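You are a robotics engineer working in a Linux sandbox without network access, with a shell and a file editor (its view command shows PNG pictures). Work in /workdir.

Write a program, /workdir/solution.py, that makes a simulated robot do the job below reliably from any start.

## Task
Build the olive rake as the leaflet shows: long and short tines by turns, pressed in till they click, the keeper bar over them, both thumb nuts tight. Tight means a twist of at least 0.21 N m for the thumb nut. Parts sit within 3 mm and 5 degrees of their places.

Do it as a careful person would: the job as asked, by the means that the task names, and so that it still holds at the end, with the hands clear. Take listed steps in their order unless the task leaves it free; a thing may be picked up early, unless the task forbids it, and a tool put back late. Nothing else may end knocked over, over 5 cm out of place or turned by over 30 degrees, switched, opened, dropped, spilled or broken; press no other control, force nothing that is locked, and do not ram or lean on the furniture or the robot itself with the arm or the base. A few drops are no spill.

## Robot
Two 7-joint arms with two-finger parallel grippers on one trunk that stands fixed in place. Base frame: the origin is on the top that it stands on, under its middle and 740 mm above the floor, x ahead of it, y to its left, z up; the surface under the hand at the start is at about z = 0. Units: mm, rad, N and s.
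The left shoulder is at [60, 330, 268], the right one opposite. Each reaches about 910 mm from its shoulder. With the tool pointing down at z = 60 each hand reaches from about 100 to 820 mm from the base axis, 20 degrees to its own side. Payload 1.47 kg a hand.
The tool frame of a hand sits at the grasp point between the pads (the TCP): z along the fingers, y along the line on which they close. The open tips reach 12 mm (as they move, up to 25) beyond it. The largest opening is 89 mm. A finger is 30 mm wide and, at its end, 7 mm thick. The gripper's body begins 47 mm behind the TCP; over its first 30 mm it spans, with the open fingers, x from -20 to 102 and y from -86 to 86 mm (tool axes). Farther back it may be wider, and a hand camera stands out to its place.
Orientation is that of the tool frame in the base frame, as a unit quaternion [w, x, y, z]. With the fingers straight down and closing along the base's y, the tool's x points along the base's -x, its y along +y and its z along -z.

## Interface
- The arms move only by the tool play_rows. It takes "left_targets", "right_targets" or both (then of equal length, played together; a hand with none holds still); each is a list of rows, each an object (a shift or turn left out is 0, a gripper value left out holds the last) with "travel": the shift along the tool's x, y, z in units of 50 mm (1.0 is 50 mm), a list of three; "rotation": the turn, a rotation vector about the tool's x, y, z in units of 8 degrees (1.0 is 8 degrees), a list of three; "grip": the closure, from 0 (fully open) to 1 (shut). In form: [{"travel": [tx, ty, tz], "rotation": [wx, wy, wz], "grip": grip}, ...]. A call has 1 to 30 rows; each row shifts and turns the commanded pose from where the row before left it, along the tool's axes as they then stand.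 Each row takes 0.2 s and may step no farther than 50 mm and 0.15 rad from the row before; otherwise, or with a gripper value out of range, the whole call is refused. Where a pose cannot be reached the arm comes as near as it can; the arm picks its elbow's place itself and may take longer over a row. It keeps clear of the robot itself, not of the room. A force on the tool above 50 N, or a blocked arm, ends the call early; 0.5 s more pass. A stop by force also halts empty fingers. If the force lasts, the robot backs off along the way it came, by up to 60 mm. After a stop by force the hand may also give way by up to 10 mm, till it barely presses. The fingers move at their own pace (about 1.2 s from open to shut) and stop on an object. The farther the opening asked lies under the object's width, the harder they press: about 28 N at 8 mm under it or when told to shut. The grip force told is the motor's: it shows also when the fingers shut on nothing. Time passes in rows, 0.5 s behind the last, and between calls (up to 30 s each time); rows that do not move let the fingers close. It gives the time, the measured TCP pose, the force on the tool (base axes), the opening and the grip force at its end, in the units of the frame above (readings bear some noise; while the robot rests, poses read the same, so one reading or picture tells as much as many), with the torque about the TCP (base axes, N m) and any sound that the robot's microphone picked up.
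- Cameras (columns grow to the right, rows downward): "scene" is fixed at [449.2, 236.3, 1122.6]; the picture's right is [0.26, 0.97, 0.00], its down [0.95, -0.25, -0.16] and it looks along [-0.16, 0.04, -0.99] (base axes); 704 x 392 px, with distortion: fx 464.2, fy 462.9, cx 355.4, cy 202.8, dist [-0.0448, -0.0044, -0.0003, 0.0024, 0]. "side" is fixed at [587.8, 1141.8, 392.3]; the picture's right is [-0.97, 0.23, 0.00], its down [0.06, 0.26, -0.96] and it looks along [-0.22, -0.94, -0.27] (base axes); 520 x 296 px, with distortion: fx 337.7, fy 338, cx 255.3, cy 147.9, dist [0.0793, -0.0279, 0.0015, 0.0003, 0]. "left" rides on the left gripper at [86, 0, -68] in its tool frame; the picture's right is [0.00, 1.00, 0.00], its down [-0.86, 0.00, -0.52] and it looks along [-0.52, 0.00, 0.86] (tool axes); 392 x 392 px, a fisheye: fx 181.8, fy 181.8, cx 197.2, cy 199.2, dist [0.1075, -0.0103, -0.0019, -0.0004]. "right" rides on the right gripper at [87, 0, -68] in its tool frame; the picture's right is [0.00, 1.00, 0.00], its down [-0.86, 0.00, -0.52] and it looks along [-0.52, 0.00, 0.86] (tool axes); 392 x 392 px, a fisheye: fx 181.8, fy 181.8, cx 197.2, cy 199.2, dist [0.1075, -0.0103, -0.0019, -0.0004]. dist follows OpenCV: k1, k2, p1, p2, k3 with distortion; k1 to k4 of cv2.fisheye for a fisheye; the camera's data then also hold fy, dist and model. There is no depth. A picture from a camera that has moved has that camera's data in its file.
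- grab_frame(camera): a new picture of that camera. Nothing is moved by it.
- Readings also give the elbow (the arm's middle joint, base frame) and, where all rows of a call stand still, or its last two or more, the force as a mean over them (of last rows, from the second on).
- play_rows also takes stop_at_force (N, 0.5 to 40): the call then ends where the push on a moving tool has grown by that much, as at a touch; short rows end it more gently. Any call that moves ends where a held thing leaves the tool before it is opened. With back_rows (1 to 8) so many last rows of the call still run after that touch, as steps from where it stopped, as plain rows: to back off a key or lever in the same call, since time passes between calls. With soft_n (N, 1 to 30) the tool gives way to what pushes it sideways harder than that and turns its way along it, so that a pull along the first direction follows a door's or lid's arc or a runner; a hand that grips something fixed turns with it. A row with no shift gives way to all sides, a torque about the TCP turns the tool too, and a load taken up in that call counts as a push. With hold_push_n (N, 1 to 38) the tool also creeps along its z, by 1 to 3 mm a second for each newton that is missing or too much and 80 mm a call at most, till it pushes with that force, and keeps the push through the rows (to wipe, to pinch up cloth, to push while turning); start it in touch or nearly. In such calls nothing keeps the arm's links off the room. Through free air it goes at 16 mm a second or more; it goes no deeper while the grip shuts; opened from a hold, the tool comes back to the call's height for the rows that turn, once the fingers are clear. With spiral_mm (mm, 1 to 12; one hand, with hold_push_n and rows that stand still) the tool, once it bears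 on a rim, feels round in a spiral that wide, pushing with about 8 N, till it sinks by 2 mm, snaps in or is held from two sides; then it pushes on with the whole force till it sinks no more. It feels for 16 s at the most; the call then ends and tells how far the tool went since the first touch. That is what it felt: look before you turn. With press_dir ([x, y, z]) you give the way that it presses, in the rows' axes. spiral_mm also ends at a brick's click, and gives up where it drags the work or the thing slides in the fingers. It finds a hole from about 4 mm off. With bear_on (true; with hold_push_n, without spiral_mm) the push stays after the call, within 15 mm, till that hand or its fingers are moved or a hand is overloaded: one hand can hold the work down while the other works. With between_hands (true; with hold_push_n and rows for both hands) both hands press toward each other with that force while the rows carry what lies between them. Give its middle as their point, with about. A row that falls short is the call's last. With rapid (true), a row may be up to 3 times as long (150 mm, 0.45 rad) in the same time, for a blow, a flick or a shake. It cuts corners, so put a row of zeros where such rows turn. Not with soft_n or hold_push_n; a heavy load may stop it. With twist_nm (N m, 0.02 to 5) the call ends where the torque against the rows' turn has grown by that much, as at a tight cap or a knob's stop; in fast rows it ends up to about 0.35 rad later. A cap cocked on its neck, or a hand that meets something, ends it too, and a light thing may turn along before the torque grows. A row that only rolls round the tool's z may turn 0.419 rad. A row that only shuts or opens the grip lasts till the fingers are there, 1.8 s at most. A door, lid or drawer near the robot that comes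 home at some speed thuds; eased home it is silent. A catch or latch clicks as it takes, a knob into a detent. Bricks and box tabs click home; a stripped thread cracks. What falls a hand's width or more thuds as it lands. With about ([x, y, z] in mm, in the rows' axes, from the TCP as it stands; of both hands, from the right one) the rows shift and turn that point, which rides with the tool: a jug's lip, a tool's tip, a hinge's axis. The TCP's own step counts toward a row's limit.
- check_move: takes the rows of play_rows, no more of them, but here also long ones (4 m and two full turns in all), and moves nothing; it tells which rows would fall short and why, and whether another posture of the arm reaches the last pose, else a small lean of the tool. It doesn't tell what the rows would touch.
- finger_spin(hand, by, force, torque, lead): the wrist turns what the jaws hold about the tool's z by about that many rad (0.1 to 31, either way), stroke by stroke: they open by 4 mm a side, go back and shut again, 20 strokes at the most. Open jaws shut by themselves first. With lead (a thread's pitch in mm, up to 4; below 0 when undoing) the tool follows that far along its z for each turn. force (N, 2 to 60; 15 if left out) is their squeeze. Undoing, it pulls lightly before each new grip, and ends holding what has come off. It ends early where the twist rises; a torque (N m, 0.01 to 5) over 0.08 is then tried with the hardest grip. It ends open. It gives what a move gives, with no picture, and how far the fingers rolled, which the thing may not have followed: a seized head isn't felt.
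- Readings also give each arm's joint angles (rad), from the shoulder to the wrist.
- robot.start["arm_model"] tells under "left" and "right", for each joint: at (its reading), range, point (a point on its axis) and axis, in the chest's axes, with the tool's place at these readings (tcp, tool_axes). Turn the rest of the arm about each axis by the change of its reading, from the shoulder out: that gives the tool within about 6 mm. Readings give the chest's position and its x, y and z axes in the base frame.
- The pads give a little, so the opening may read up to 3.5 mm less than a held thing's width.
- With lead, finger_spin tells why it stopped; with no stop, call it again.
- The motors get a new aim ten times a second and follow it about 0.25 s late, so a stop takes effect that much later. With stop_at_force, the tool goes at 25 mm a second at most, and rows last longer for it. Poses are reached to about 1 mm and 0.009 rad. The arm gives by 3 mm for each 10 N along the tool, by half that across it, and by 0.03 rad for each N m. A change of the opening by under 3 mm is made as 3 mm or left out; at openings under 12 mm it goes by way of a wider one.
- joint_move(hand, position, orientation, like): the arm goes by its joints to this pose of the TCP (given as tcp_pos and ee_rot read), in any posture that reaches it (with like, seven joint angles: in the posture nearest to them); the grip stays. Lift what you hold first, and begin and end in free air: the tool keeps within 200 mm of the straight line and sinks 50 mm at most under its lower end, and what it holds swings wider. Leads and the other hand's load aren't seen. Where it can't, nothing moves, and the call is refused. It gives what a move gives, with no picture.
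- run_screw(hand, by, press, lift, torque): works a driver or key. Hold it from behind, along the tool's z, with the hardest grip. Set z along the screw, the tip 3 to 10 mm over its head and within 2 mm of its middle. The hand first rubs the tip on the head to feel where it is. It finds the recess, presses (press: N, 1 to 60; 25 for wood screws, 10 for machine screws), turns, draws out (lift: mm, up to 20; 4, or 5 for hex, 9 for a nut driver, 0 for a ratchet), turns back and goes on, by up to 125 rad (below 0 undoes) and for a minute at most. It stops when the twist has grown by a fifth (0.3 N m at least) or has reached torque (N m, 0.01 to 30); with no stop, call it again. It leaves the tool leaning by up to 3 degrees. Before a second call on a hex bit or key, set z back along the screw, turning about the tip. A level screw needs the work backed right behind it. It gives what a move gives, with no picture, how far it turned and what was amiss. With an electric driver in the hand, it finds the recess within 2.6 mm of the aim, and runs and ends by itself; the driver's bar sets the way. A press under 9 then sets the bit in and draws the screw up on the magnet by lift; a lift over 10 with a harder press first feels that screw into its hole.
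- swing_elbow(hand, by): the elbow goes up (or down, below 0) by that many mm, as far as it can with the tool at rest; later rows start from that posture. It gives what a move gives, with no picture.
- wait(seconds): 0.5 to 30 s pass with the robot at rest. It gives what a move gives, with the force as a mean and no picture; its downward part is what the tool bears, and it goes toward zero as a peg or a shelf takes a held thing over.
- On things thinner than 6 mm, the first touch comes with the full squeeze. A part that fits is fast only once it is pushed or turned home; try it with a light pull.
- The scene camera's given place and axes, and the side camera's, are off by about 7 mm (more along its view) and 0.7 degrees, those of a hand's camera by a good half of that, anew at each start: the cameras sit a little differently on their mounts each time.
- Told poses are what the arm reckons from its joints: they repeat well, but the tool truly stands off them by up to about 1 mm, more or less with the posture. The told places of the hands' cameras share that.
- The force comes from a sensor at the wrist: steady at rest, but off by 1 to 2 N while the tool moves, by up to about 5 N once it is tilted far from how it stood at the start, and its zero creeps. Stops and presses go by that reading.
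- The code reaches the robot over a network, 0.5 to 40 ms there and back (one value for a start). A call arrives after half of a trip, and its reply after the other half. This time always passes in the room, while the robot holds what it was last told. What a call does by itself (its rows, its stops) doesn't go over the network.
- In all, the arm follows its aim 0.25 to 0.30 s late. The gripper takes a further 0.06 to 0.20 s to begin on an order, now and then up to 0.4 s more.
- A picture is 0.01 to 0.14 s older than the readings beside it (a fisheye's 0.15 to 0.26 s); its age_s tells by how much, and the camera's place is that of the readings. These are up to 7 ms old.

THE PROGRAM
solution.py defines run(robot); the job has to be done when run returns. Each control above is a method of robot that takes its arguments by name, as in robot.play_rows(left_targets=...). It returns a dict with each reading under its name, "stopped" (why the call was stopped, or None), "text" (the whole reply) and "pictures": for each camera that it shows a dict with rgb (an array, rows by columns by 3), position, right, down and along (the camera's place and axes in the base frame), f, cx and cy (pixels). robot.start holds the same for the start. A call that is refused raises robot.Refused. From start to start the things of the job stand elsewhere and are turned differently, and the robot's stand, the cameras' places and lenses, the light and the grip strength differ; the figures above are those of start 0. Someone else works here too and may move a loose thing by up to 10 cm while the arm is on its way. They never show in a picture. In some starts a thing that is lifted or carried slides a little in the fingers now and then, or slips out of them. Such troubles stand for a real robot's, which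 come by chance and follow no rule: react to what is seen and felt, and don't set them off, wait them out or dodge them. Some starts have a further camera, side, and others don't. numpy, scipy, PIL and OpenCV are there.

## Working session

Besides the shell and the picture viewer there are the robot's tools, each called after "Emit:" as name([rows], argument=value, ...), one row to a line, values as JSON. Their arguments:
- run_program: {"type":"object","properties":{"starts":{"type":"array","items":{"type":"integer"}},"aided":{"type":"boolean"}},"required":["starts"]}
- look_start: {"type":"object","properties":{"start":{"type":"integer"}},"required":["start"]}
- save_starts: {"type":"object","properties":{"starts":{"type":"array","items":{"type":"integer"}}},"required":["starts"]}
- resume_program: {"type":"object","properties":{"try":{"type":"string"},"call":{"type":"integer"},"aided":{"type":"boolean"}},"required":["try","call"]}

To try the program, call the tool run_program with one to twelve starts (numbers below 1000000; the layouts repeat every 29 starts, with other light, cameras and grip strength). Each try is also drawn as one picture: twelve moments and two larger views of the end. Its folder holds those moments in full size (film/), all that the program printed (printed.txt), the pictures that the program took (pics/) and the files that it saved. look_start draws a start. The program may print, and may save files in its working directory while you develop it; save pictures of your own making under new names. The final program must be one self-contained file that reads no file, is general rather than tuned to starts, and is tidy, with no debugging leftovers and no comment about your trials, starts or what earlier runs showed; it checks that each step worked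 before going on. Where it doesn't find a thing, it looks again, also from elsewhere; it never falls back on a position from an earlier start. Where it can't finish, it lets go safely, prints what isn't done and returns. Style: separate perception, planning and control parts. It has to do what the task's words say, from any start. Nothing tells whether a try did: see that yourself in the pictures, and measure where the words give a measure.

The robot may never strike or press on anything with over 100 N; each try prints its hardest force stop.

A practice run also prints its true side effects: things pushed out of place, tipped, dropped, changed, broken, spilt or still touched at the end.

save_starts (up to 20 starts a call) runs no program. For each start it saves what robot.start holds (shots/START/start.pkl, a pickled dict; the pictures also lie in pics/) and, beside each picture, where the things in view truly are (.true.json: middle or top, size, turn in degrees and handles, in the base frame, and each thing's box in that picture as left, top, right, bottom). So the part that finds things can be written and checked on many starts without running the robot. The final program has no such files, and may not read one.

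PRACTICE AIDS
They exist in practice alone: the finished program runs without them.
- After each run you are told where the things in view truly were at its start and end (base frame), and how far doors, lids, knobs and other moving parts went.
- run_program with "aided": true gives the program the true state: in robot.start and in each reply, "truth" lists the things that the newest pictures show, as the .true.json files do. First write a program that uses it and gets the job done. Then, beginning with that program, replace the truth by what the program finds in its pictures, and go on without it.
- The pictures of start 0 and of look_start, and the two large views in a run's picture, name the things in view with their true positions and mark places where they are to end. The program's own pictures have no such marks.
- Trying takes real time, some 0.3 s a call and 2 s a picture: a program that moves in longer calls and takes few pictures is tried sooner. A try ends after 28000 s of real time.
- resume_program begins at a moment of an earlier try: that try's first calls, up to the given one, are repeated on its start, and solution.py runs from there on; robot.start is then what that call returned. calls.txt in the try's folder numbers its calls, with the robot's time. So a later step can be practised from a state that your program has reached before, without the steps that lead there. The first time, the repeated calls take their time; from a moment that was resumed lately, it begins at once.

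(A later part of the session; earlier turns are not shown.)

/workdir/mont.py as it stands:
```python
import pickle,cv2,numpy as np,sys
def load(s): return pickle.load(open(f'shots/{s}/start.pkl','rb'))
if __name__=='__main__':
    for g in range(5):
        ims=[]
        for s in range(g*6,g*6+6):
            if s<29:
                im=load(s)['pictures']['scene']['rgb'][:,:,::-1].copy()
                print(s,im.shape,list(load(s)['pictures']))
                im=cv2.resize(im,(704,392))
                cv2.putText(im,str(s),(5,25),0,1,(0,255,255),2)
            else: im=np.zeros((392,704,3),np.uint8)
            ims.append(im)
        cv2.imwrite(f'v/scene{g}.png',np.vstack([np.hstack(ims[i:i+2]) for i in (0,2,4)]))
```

View /workdir/v/scene0.png

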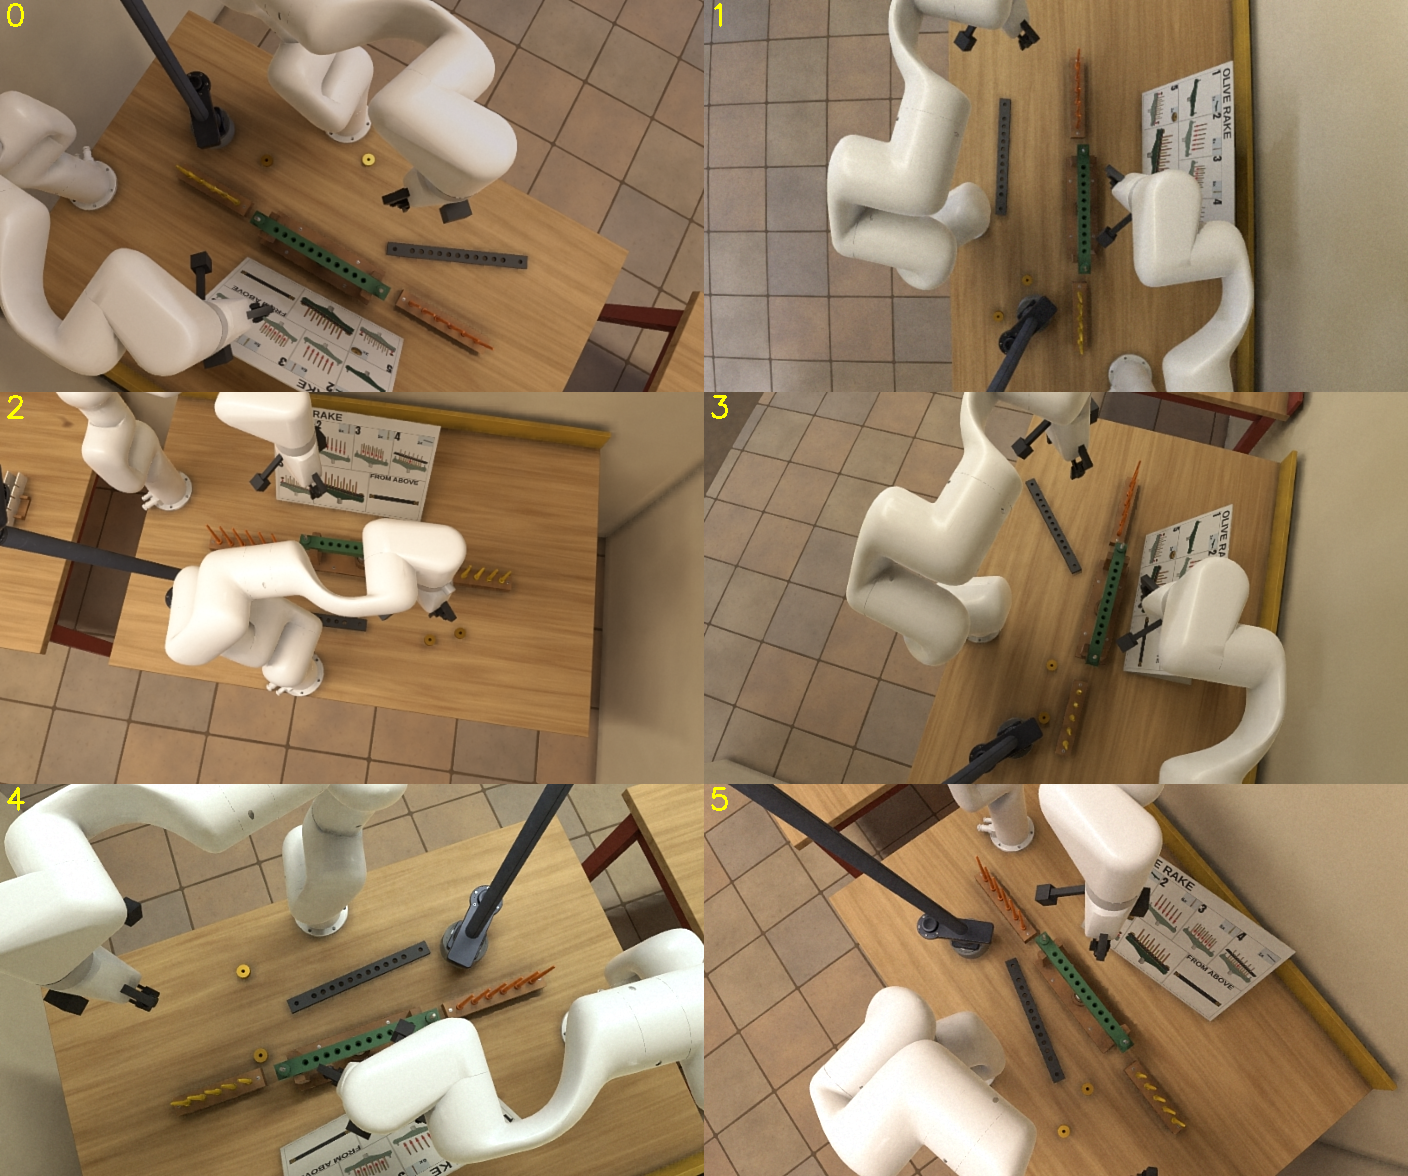

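View /workdir/v/scene1.png

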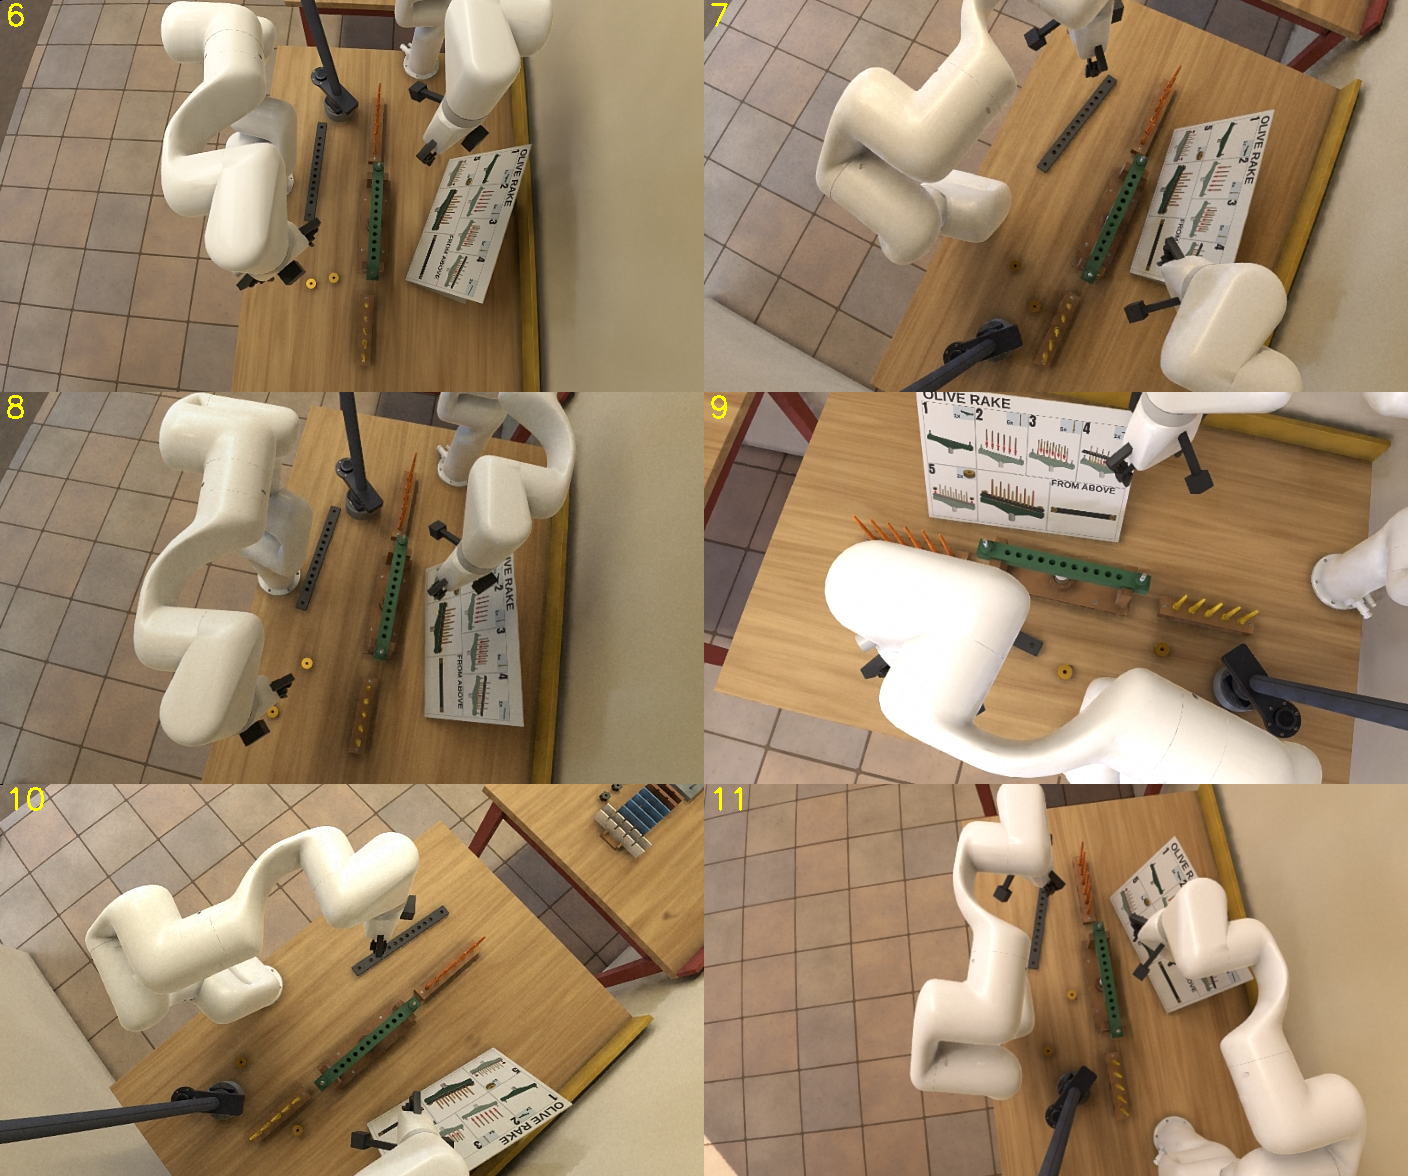

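```bash
cd /workdir; python3 -c "
from mont import *
im=load(9)['pictures']['scene']['rgb'][:,:,::-1]
cv2.imwrite('v/a.png',cv2.resize(im[0:260,130:580],None,fx=3,fy=3,interpolation=cv2.INTER_CUBIC))
ims=[load(s)['pictures']['side']['rgb'][:,:,::-1] for s in range(12)]
cv2.imwrite('v/b.png',np.vstack([np.hstack(ims[i:i+3]) for i in (0,3,6,9)]))
"
```

```text
(no output)
```

View /workdir/v/a.png

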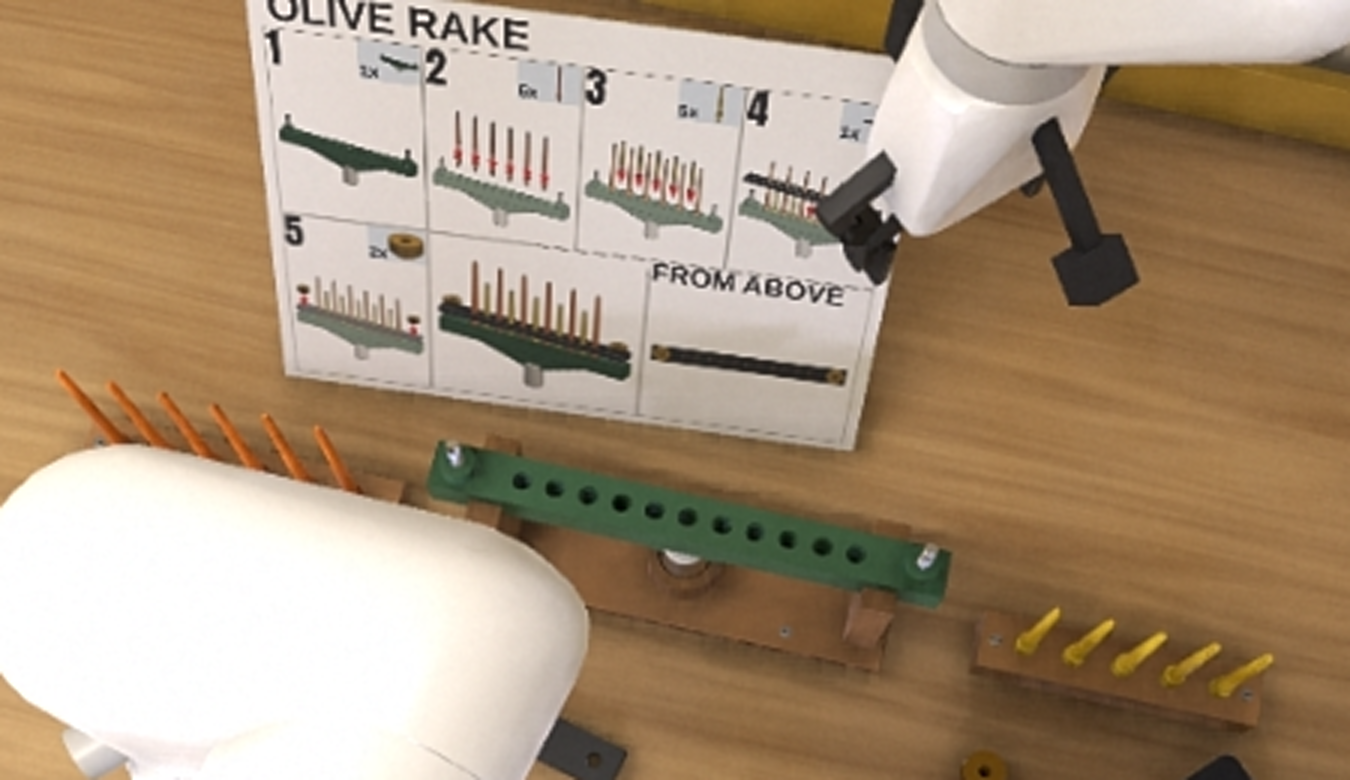

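View /workdir/v/b.png

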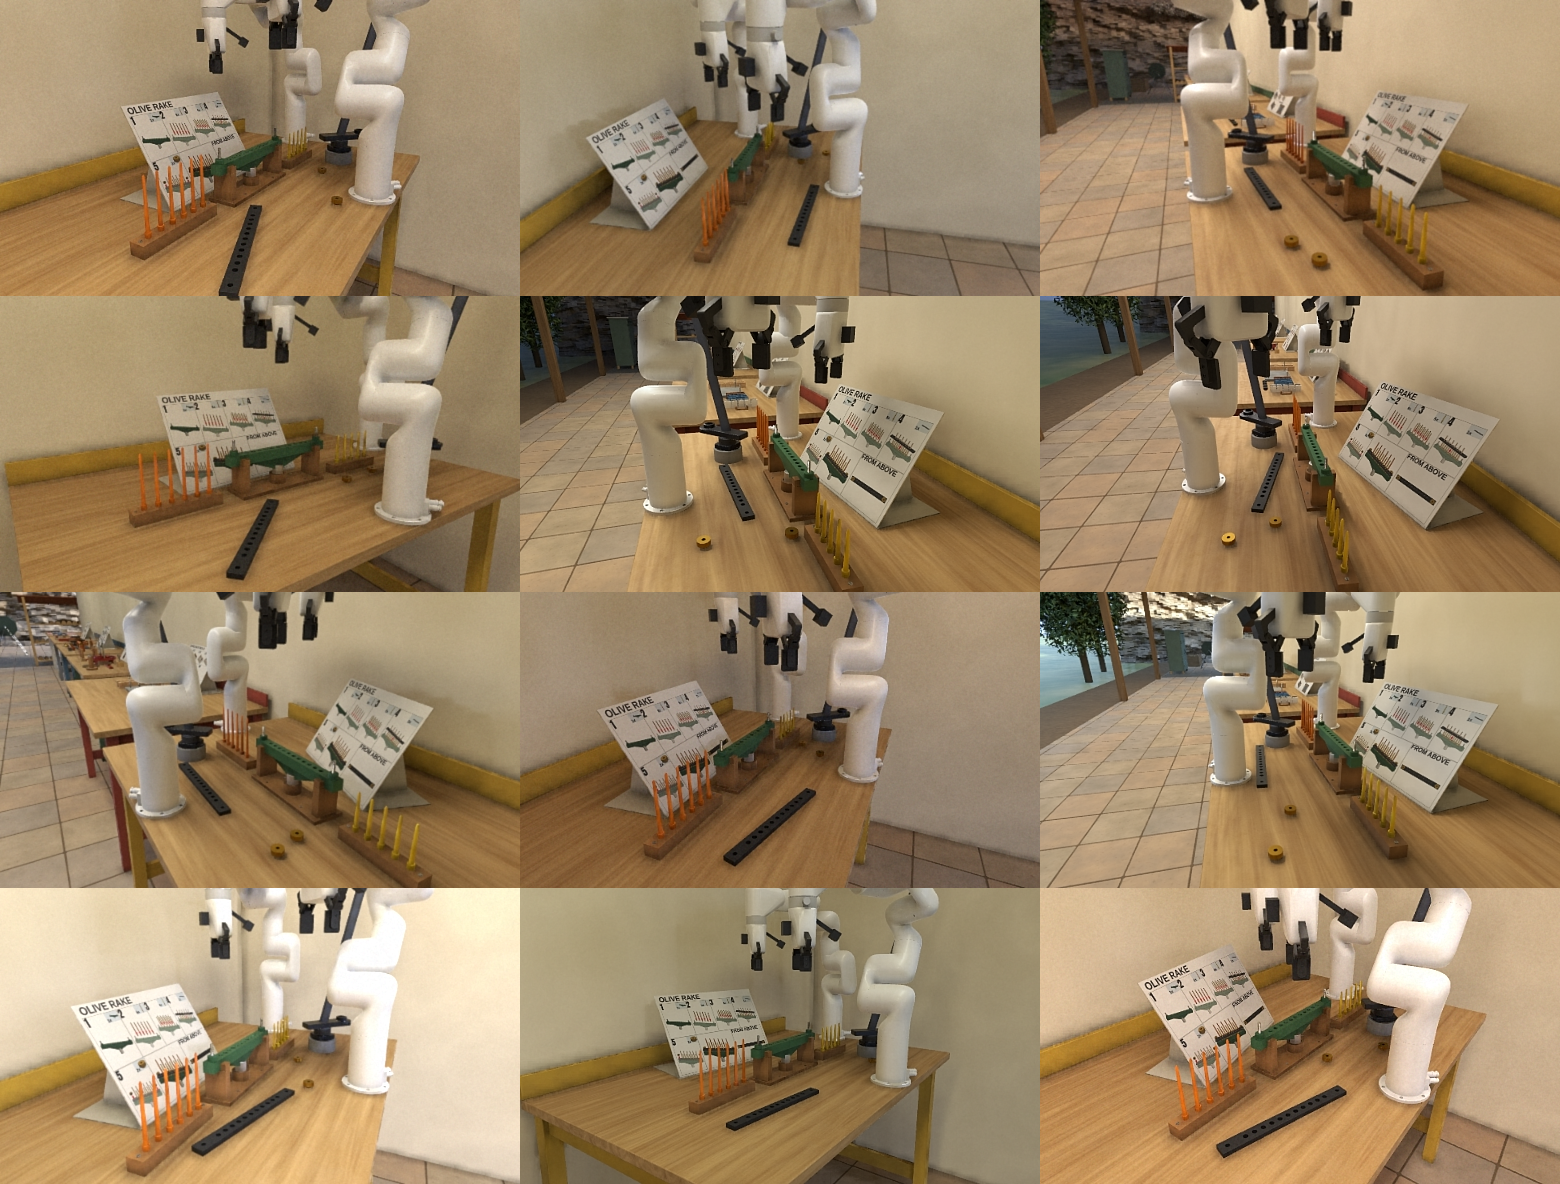

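```bash
cd /workdir; cat > solution.py <<'E'
import numpy as np, time, os, pickle, sys
from scipy.spatial.transform import Rotation as Rot
def Rq(q): return Rot.from_quat([q[1],q[2],q[3],q[0]]).as_matrix()
def qR(R):
    x,y,z,w=Rot.from_matrix(R).as_quat(); return [w,x,y,z]
def down(yaw,tilt=0):
    c,s=np.cos(yaw),np.sin(yaw)
    return np.array([[c,s,0],[s,-c,0],[0,0,-1.]])@Rot.from_rotvec([0,tilt,0]).as_matrix()
def run(robot):
    print(os.getcwd(), os.listdir('.'), os.path.exists('/workdir/mont.py'), sys.version, os.cpu_count())
    print([a for a in dir(robot) if not a.startswith('_')])
    st=[robot.start]
    print(robot.start.get('truth'))
    log=[]
    def move(h,p,R,**kw):
        r=st[0]; p0=np.array(r[h+'_tcp_pos']); R0=Rq(r[h+'_ee_rot'])
        rv=Rot.from_matrix(R0.T@R).as_rotvec()
        n=int(max(1,np.ceil(np.linalg.norm(p-p0)/45),np.ceil(np.linalg.norm(rv)/.14)))
        rows=[];Rc=R0
        for i in range(n):
            rows.append(dict(travel=list(Rc.T@(p-p0)/n/50),rotation=list(rv/n/np.radians(8))))
            Rc=Rc@Rot.from_rotvec(rv/n).as_matrix()
        t=time.time()
        print('CHECK',robot.check_move(**{h+'_targets':rows[:30]}))
        for i in range(0,n,30):
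            r=robot.play_rows(**{h+'_targets':rows[i:i+30]},**kw)
        st[0]=r
        print('MOVE',h,p,n,'dt',time.time()-t,list(r['pictures']),r['stopped']); print(r['text'])
        return r
    def pic(c):
        t=time.time();r=robot.grab_frame(camera=c);print('pic',time.time()-t,list(r),r['text'])
        log.append({k:(v if k!='pictures' else {a:dict(b) for a,b in v.items()}) for k,v in r.items()})
    A=np.radians
    move('left',np.array([382,184+60,330.]),down(A(135)))
    pic('left')
    move('left',np.array([382,184,230.]),down(A(135)))
    pic('left')
    move('left',np.array([560,376,230.]),down(A(135)))
    pic('left');pic('side');pic('scene')
    pickle.dump(log,open('log.pkl','wb'))
E
```

```text
(no output)
```

Emit:
run_program(starts=[0], aided=true)

```text
start 0: the program ran to its end; ended at 6 s after 11 calls; force stops 0; side effects: none; picture: runs/003_start0/film.png
truly, at the start (base frame, mm): keeper bar middle [462.0, 499.0, 6.0], turned -111.0 degrees; long tine middle [661.0, 477.0, 89.0], turned -135.0 degrees; long tine middle [637.0, 453.0, 89.0], turned -135.0 degrees; long tine middle [613.0, 429.0, 89.0], turned -135.0 degrees; long tine middle [589.0, 405.0, 89.0], turned -135.0 degrees; long tine middle [565.0, 381.0, 89.0], turned -135.0 degrees; long tine middle [541.0, 357.0, 89.0], turned -135.0 degrees; short tine middle [204.0, 20.0, 69.0], turned -135.0 degrees; short tine middle [180.0, -4.0, 69.0], turned -135.0 degrees; short tine middle [156.0, -28.0, 69.0], turned -135.0 degrees; short tine middle [132.0, -52.0, 69.0], turned -135.0 degrees; short tine middle [107.0, -76.0, 69.0], turned -135.0 degrees; thumb nut middle [179.0, 355.0, 8.0], turned 128.0 degrees; thumb nut middle [115.0,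 111.0, 8.0], turned -156.0 degrees; leaflet middle [547.0, 100.0, 133.0], turned -132.0 degrees; rake head middle [382.0, 184.0, 88.0], turned -135.0 degrees
truly, at the end (base frame, mm): keeper bar middle [462.0, 499.0, 6.0], turned -111.0 degrees; long tine middle [661.0, 477.0, 89.0], turned -135.0 degrees; long tine middle [637.0, 453.0, 89.0], turned -135.0 degrees; long tine middle [613.0, 429.0, 89.0], turned -135.0 degrees; long tine middle [589.0, 405.0, 89.0], turned -135.0 degrees; long tine middle [565.0, 381.0, 89.0], turned -135.0 degrees; long tine middle [541.0, 357.0, 89.0], turned -135.0 degrees; short tine middle [204.0, 20.0, 69.0], turned -135.0 degrees; short tine middle [180.0, -4.0, 69.0], turned -135.0 degrees; short tine middle [156.0, -28.0, 69.0], turned -135.0 degrees; short tine middle [132.0, -52.0, 69.0], turned -135.0 degrees; short tine middle [107.0, -76.0, 69.0], turned -135.0 degrees; thumb nut middle [179.0, 355.0, 8.0], turned 128.0 degrees; thumb nut middle [115.0, 111.0, 8.0], turned -156.0 degrees; leaflet middle [547.0, 100.0, 133.0], turned -132.0 degrees; rake head middle [382.0, 184.0, 88.0], turned -135.0 degrees
-135.0, 'tilt': 0, 'foot_top_z': [12.0, 165.0]}, {'name': 'long tine', 'centre': [541.0, 357.0, 89.0], 'size': [14.0, 14.0, 153.0], 'yaw': -135.0, 'tilt': 0, 'foot_top_z': [12.0, 165.0]}, {'name': 'short tine', 'centre': [204.0, 20.0, 69.0], 'size': [14.0, 14.0, 113.0], 'yaw': -135.0, 'tilt': 0, 'foot_top_z': [12.0, 125.0]}, {'name': 'short tine', 'centre': [180.0, -4.0, 69.0], 'size': [14.0, 14.0, 113.0], 'yaw': -135.0, 'tilt': 0, 'foot_top_z': [12.0, 125.0]}, {'name': 'short tine', 'centre': [156.0, -28.0, 69.0], 'size': [14.0, 14.0, 113.0], 'yaw': -135.0, 'tilt': 0, 'foot_top_z': [12.0, 125.0]}, {'name': 'short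 tine', 'centre': [132.0, -52.0, 69.0], 'size': [14.0, 14.0, 113.0], 'yaw': -135.0, 'tilt': 0, 'foot_top_z': [12.0, 125.0]}, {'name': 'short tine', 'centre': [107.0, -76.0, 69.0], 'size': [14.0, 14.0, 113.0], 'yaw': -135.0, 'tilt': 0, 'foot_top_z': [12.0, 125.0]}, {'name': 'thumb nut', 'centre': [179.0, 355.0, 8.0], 'size': [30.0, 30.0, 16.0], 'yaw': 128.0, 'tilt': 0, 'foot_top_z': [0.0, 16.0]}, {'name': 'thumb nut', 'centre': [115.0, 111.0, 8.0], 'size': [30.0, 30.0, 16.0], 'yaw': -156.0, 'tilt': 0, 'foot_top_z': [0.0, 16.0]}, {'name': 'rake head', 'centre': [382.0, 184.0, 88.0], 'size': [340.0, 32.0, 144.0], 'yaw': -135.0, 'tilt': 0, 'foot_top_z': [16.0, 160.0]}, {'name': 'leaflet', 'centre': [547.0, 100.0, 133.0], 'size': [420.0, 193.0, 265.0], 'yaw': -132.0, 'tilt': 0, 'foot_top_z': [0.0, 265.0]}], 'pictures': {}}
MOVE left [560. 376. 230.] 6 dt 1.5005478858947754 [] None
clock: 5.8
left_tcp_pos: [559.6, 375.2, 230.6]
left_ee_rot: [0.003, 0.383, 0.924, 0.0]
left_wrist_force: [0.1, 0.1, 0.2]
left_moment: [-0.02, 0.01, 0.0]
left_width: 88.8
left_gripper_force: 0.1
left_joint angles: [-0.822, 0.138, 0.768, 1.915, -0.103, 1.124, 2.342]
left_elbow: [139.1, 362.0, 552.9]
right_tcp_pos: [462.3, 25.9, 350.1]
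right_ee_rot: [0.0, 0.0, 1.0, 0.0]
right_wrist_force: [-0.1, 0.0, 0.0]
right_moment: [0.0, -0.02, 0.0]
right_width: 88.8
right_gripper_force: 0.0
right_joint angles: [0.593, 0.216, 0.155, 1.424, -0.033, 1.503, -2.395]
right_elbow: [149.9, -259.9, 543.0]
left joints allow a turn about the tool's z of: [5.934, -0.698]
chest position: [0.2, -0.1, 268.1]
chest axes: [[1.0, 0.0, 0.0], [0.0, 1.0, 0.0], [0.0, 0.0, 1.0]]
pic 0.7144701480865479 ['stopped', 'text', 'taken', 'truth', 'pictures'] taken
pic 0.38360071182250977 ['stopped', 'text', 'taken', 'truth', 'pictures'] taken
pic 0.5298416614532471 ['stopped', 'text', 'taken', 'truth', 'pictures'] taken
```

```bash
cd /workdir; ls -R runs; cut -c1-400 runs/003_start0/printed.txt | head -70; cat runs/003_start0/calls.txt | cut -c1-300
```

```text
runs:
003_start0

runs/003_start0:
calls.txt
film
film.png
log.pkl
pics
printed.txt
solution.py

runs/003_start0/film:
00_0s.png
01_0s.png
02_6s.png
03_6s.png
04_6s.png
05_6s.png
06_6s.png
07_6s.png
08_6s.png
09_6s.png
10_6s.png
11_6s.png

runs/003_start0/pics:
000_left.json
000_left.png
000_right.json
000_right.png
000_scene.json
000_scene.png
000_side.json
000_side.png
003_left.json
003_left.png
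006_left.json
006_left.png
010_left.json
010_left.png
011_side.json
011_side.png
012_scene.json
012_scene.png
/workdir/runs/003_start0 ['.link', 'solution.py', 'printed.txt', 'pics'] True 3.13.15 (main, Aug  5 2026, 12:25:43) [GCC 15.3.0] 2
['Refused', 'start']
[{'name': 'keeper bar', 'centre': [462.0, 499.0, 6.0], 'size': [340.0, 32.0, 12.0], 'yaw': -111.0, 'tilt': 0, 'foot_top_z': [0.0, 12.0]}, {'name': 'long tine', 'centre': [661.0, 477.0, 89.0], 'size': [14.0, 14.0, 153.0], 'yaw': -135.0, 'tilt': 0, 'foot_top_z': [12.0, 165.0]}, {'name': 'long tine', 'centre': [637.0, 453.0, 89.0], 'size': [14.0, 14.0, 153.0], 'yaw': -135.0, 'tilt': 0, 'foot_top_z': 
CHECK {'stopped': None, 'text': 'every row is in reach', 'every row is in reach': '', 'truth': [{'name': 'keeper bar', 'centre': [462.0, 499.0, 6.0], 'size': [340.0, 32.0, 12.0], 'yaw': -111.0, 'tilt': 0, 'foot_top_z': [0.0, 12.0]}, {'name': 'long tine', 'centre': [661.0, 477.0, 89.0], 'size': [14.0, 14.0, 153.0], 'yaw': -135.0, 'tilt': 0, 'foot_top_z': [12.0, 165.0]}, {'name': 'long tine', 'centr
MOVE left [382. 244. 330.] 6 dt 1.3141844272613525 [] None
clock: 2.0
left_tcp_pos: [382.0, 243.2, 329.9]
left_ee_rot: [-0.002, 0.383, 0.924, -0.002]
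left_wrist_force: [0.3, 0.4, 0.2]
left_moment: [-0.06, 0.05, 0.0]
left_width: 88.8
left_gripper_force: 0.1
left_joint angles: [-0.559, -0.628, 0.593, 2.196, 0.337, 1.497, 2.269]
left_elbow: [-41.3, 233.1, 531.0]
right_tcp_pos: [462.3, 25.9, 350.2]
right_ee_rot: [0.0, 0.0, 1.0, 0.0]
right_wrist_force: [0.0, 0.0, 0.1]
right_moment: [-0.01, 0.0, 0.0]
right_width: 88.8
right_gripper_force: 0.1
right_joint angles: [0.593, 0.216, 0.155, 1.424, -0.033, 1.503, -2.395]
right_elbow: [149.9, -259.9, 543.0]
left joints allow a turn about the tool's z of: [6.283, -1.745]
chest position: [0.2, -0.1, 268.1]
chest axes: [[1.0, 0.0, 0.0], [0.0, 1.0, 0.0], [0.0, 0.0, 1.0]]
pic 0.5304222106933594 ['stopped', 'text', 'taken', 'truth', 'pictures'] taken
CHECK {'stopped': None, 'text': 'every row is in reach', 'every row is in reach': '', 'truth': [{'name': 'keeper bar', 'centre': [462.0, 499.0, 6.0], 'size': [340.0, 32.0, 12.0], 'yaw': -111.0, 'tilt': 0, 'foot_top_z': [0.0, 12.0]}, {'name': 'long tine', 'centre': [661.0, 477.0, 89.0], 'size': [14.0, 14.0, 153.0], 'yaw': -135.0, 'tilt': 0, 'foot_top_z': [12.0, 165.0]}, {'name': 'long tine', 'centr
MOVE left [382. 184. 230.] 3 dt 0.7670345306396484 [] None
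clock: 3.2
left_tcp_pos: [382.9, 184.9, 230.4]
left_ee_rot: [-0.001, 0.383, 0.924, 0.003]
left_wrist_force: [-0.1, -0.3, -0.2]
left_moment: [0.04, -0.01, 0.0]
left_width: 88.8
left_gripper_force: 0.1
left_joint angles: [-0.517, -0.593, 0.81, 2.398, 0.44, 1.213, 2.391]
left_elbow: [-38.1, 231.0, 530.8]
right_tcp_pos: [462.2, 25.9, 350.2]
right_ee_rot: [0.0, 0.0, 1.0, 0.0]
right_wrist_force: [0.0, 0.0, 0.0]
right_moment: [0.0, 0.0, 0.0]
right_width: 88.8
right_gripper_force: 0.0
right_joint angles: [0.593, 0.216, 0.155, 1.424, -0.033, 1.503, -2.395]
right_elbow: [149.9, -259.9, 543.0]
left joints allow a turn about the tool's z of: [5.934, -1.222]
chest position: [0.2, -0.1, 268.1]
chest axes: [[1.0, 0.0, 0.0], [0.0, 1.0, 0.0], [0.0, 0.0, 1.0]]
pic 0.5083422660827637 ['stopped', 'text', 'taken', 'truth', 'pictures'] taken
CHECK {'stopped': None, 'text': 'every row is in reach', 'every row is in reach': '', 'truth': [{'name': 'keeper bar', 'centre': [462.0, 499.0, 6.0], 'size': [340.0, 32.0, 12.0], 'yaw': -111.0, 'tilt': 0, 'foot_top_z': [0.0, 12.0]}, {'name': 'long tine', 'centre': [661.0, 477.0, 89.0], 'size': [14.0, 14.0, 153.0], 'yaw': -135.0, 'tilt': 0, 'foot_top_z': [12.0, 165.0]}, {'name': 'long tine', 'centr
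MOVE left [560. 376. 230.] 6 dt 1.5005478858947754 [] None
clock: 5.8
left_tcp_pos: [559.6, 375.2, 230.6]
left_ee_rot: [0.003, 0.383, 0.924, 0.0]
left_wrist_force: [0.1, 0.1, 0.2]
left_moment: [-0.02, 0.01, 0.0]
left_width: 88.8
left_gripper_force: 0.1
left_joint angles: [-0.822, 0.138, 0.768, 1.915, -0.103, 1.124, 2.342]
left_elbow: [139.1, 362.0, 552.9]
right_tcp_pos: [462.3, 25.9, 350.1]
right_ee_rot: [0.0, 0.0, 1.0, 0.0]
right_wrist_force: [-0.1, 0.0, 0.0]
right_moment: [0.0, -0.02, 0.0]
right_width: 88.8
right_gripper_force: 0.0
right_joint angles: [0.593, 0.216, 0.155, 1.424, -0.033, 1.503, -2.395]
right_elbow: [149.9, -259.9, 543.0]
left joints allow a turn about the tool's z of: [5.934, -0.698]
chest position: [0.2, -0.1, 268.1]
1 0.0 s check_move
2 2.0 s play_rows
3 2.0 s grab_frame
4 2.0 s check_move
5 3.2 s play_rows
6 3.2 s grab_frame
7 3.3 s check_move
8 5.8 s play_rows
9 5.8 s grab_frame
10 5.9 s grab_frame
11 5.9 s grab_frame
```

View /workdir/runs/003_start0/film.png

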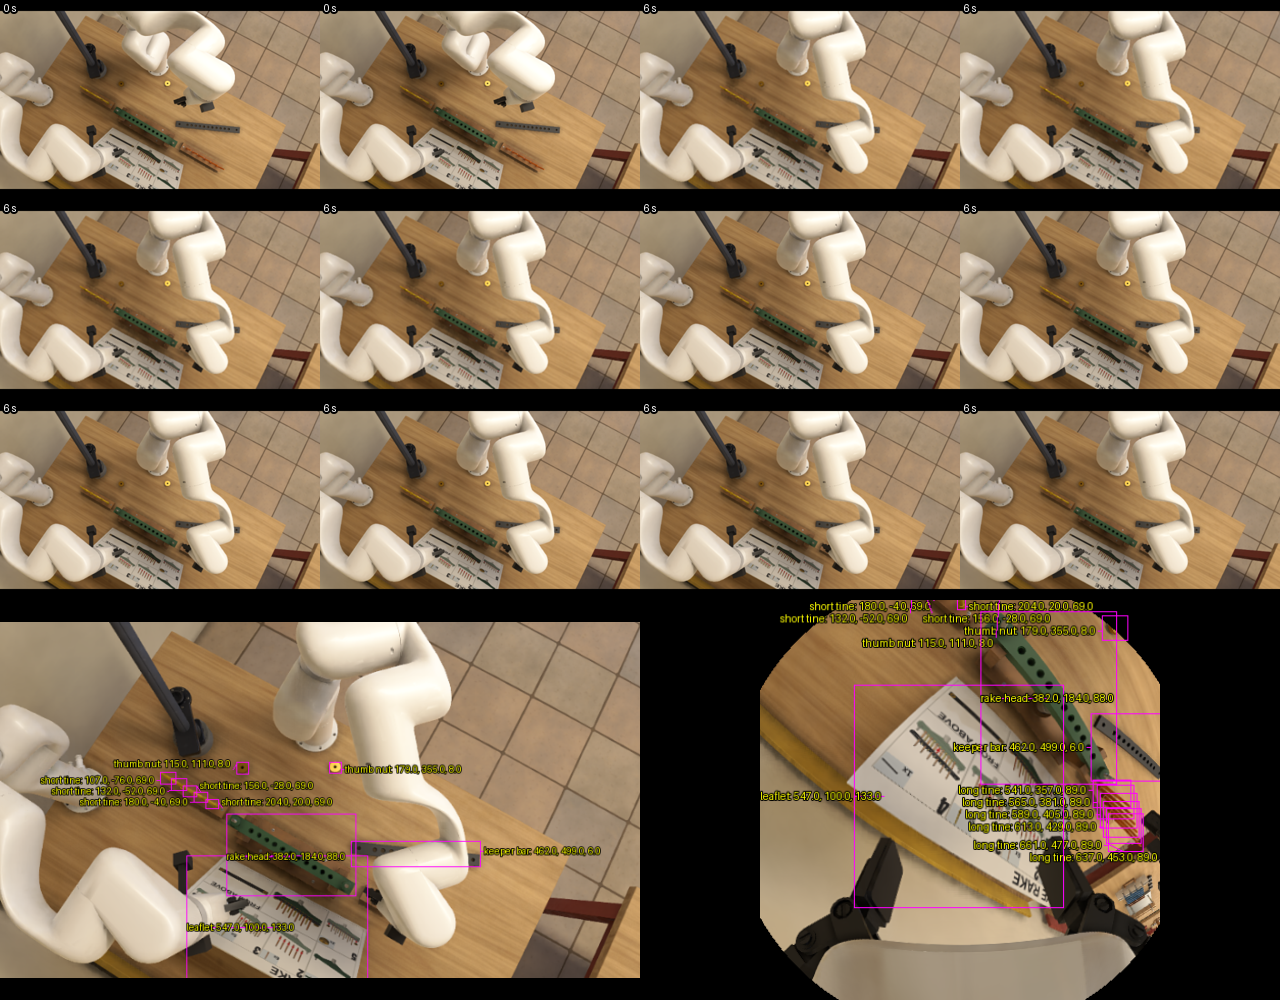

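```bash
cd /workdir; cat > show.py <<'E'
import sys,cv2,numpy as np,glob
# show.py out scale cols files...
out,sc,cols=sys.argv[1],float(sys.argv[2]),int(sys.argv[3])
ims=[]
for f in sys.argv[4:]:
    crop=None
    if ':' in f:
        f,c=f.split(':'); crop=list(map(int,c.split(',')))
    im=cv2.imread(f)
    if crop: im=im[crop[1]:crop[3],crop[0]:crop[2]]
    im=cv2.resize(im,None,fx=sc,fy=sc,interpolation=cv2.INTER_CUBIC)
    cv2.putText(im,f.split('/')[-1][:-4],(3,14),0,.5,(0,255,255),1)
    ims.append(im)
H=max(i.shape[0] for i in ims);W=max(i.shape[1] for i in ims)
rows=(len(ims)+cols-1)//cols
o=np.zeros((H*rows,W*cols,3),np.uint8)
for k,i in enumerate(ims): o[k//cols*H:k//cols*H+i.shape[0],k%cols*W:k%cols*W+i.shape[1]]=i
cv2.imwrite('v/'+out+'.png',o)
E
P=runs/003_start0/pics; python3 show.py a 2 2 $P/003_left.png $P/006_left.png $P/010_left.png $P/011_side.png:0,0,392,296
```

```text
(no output)
```

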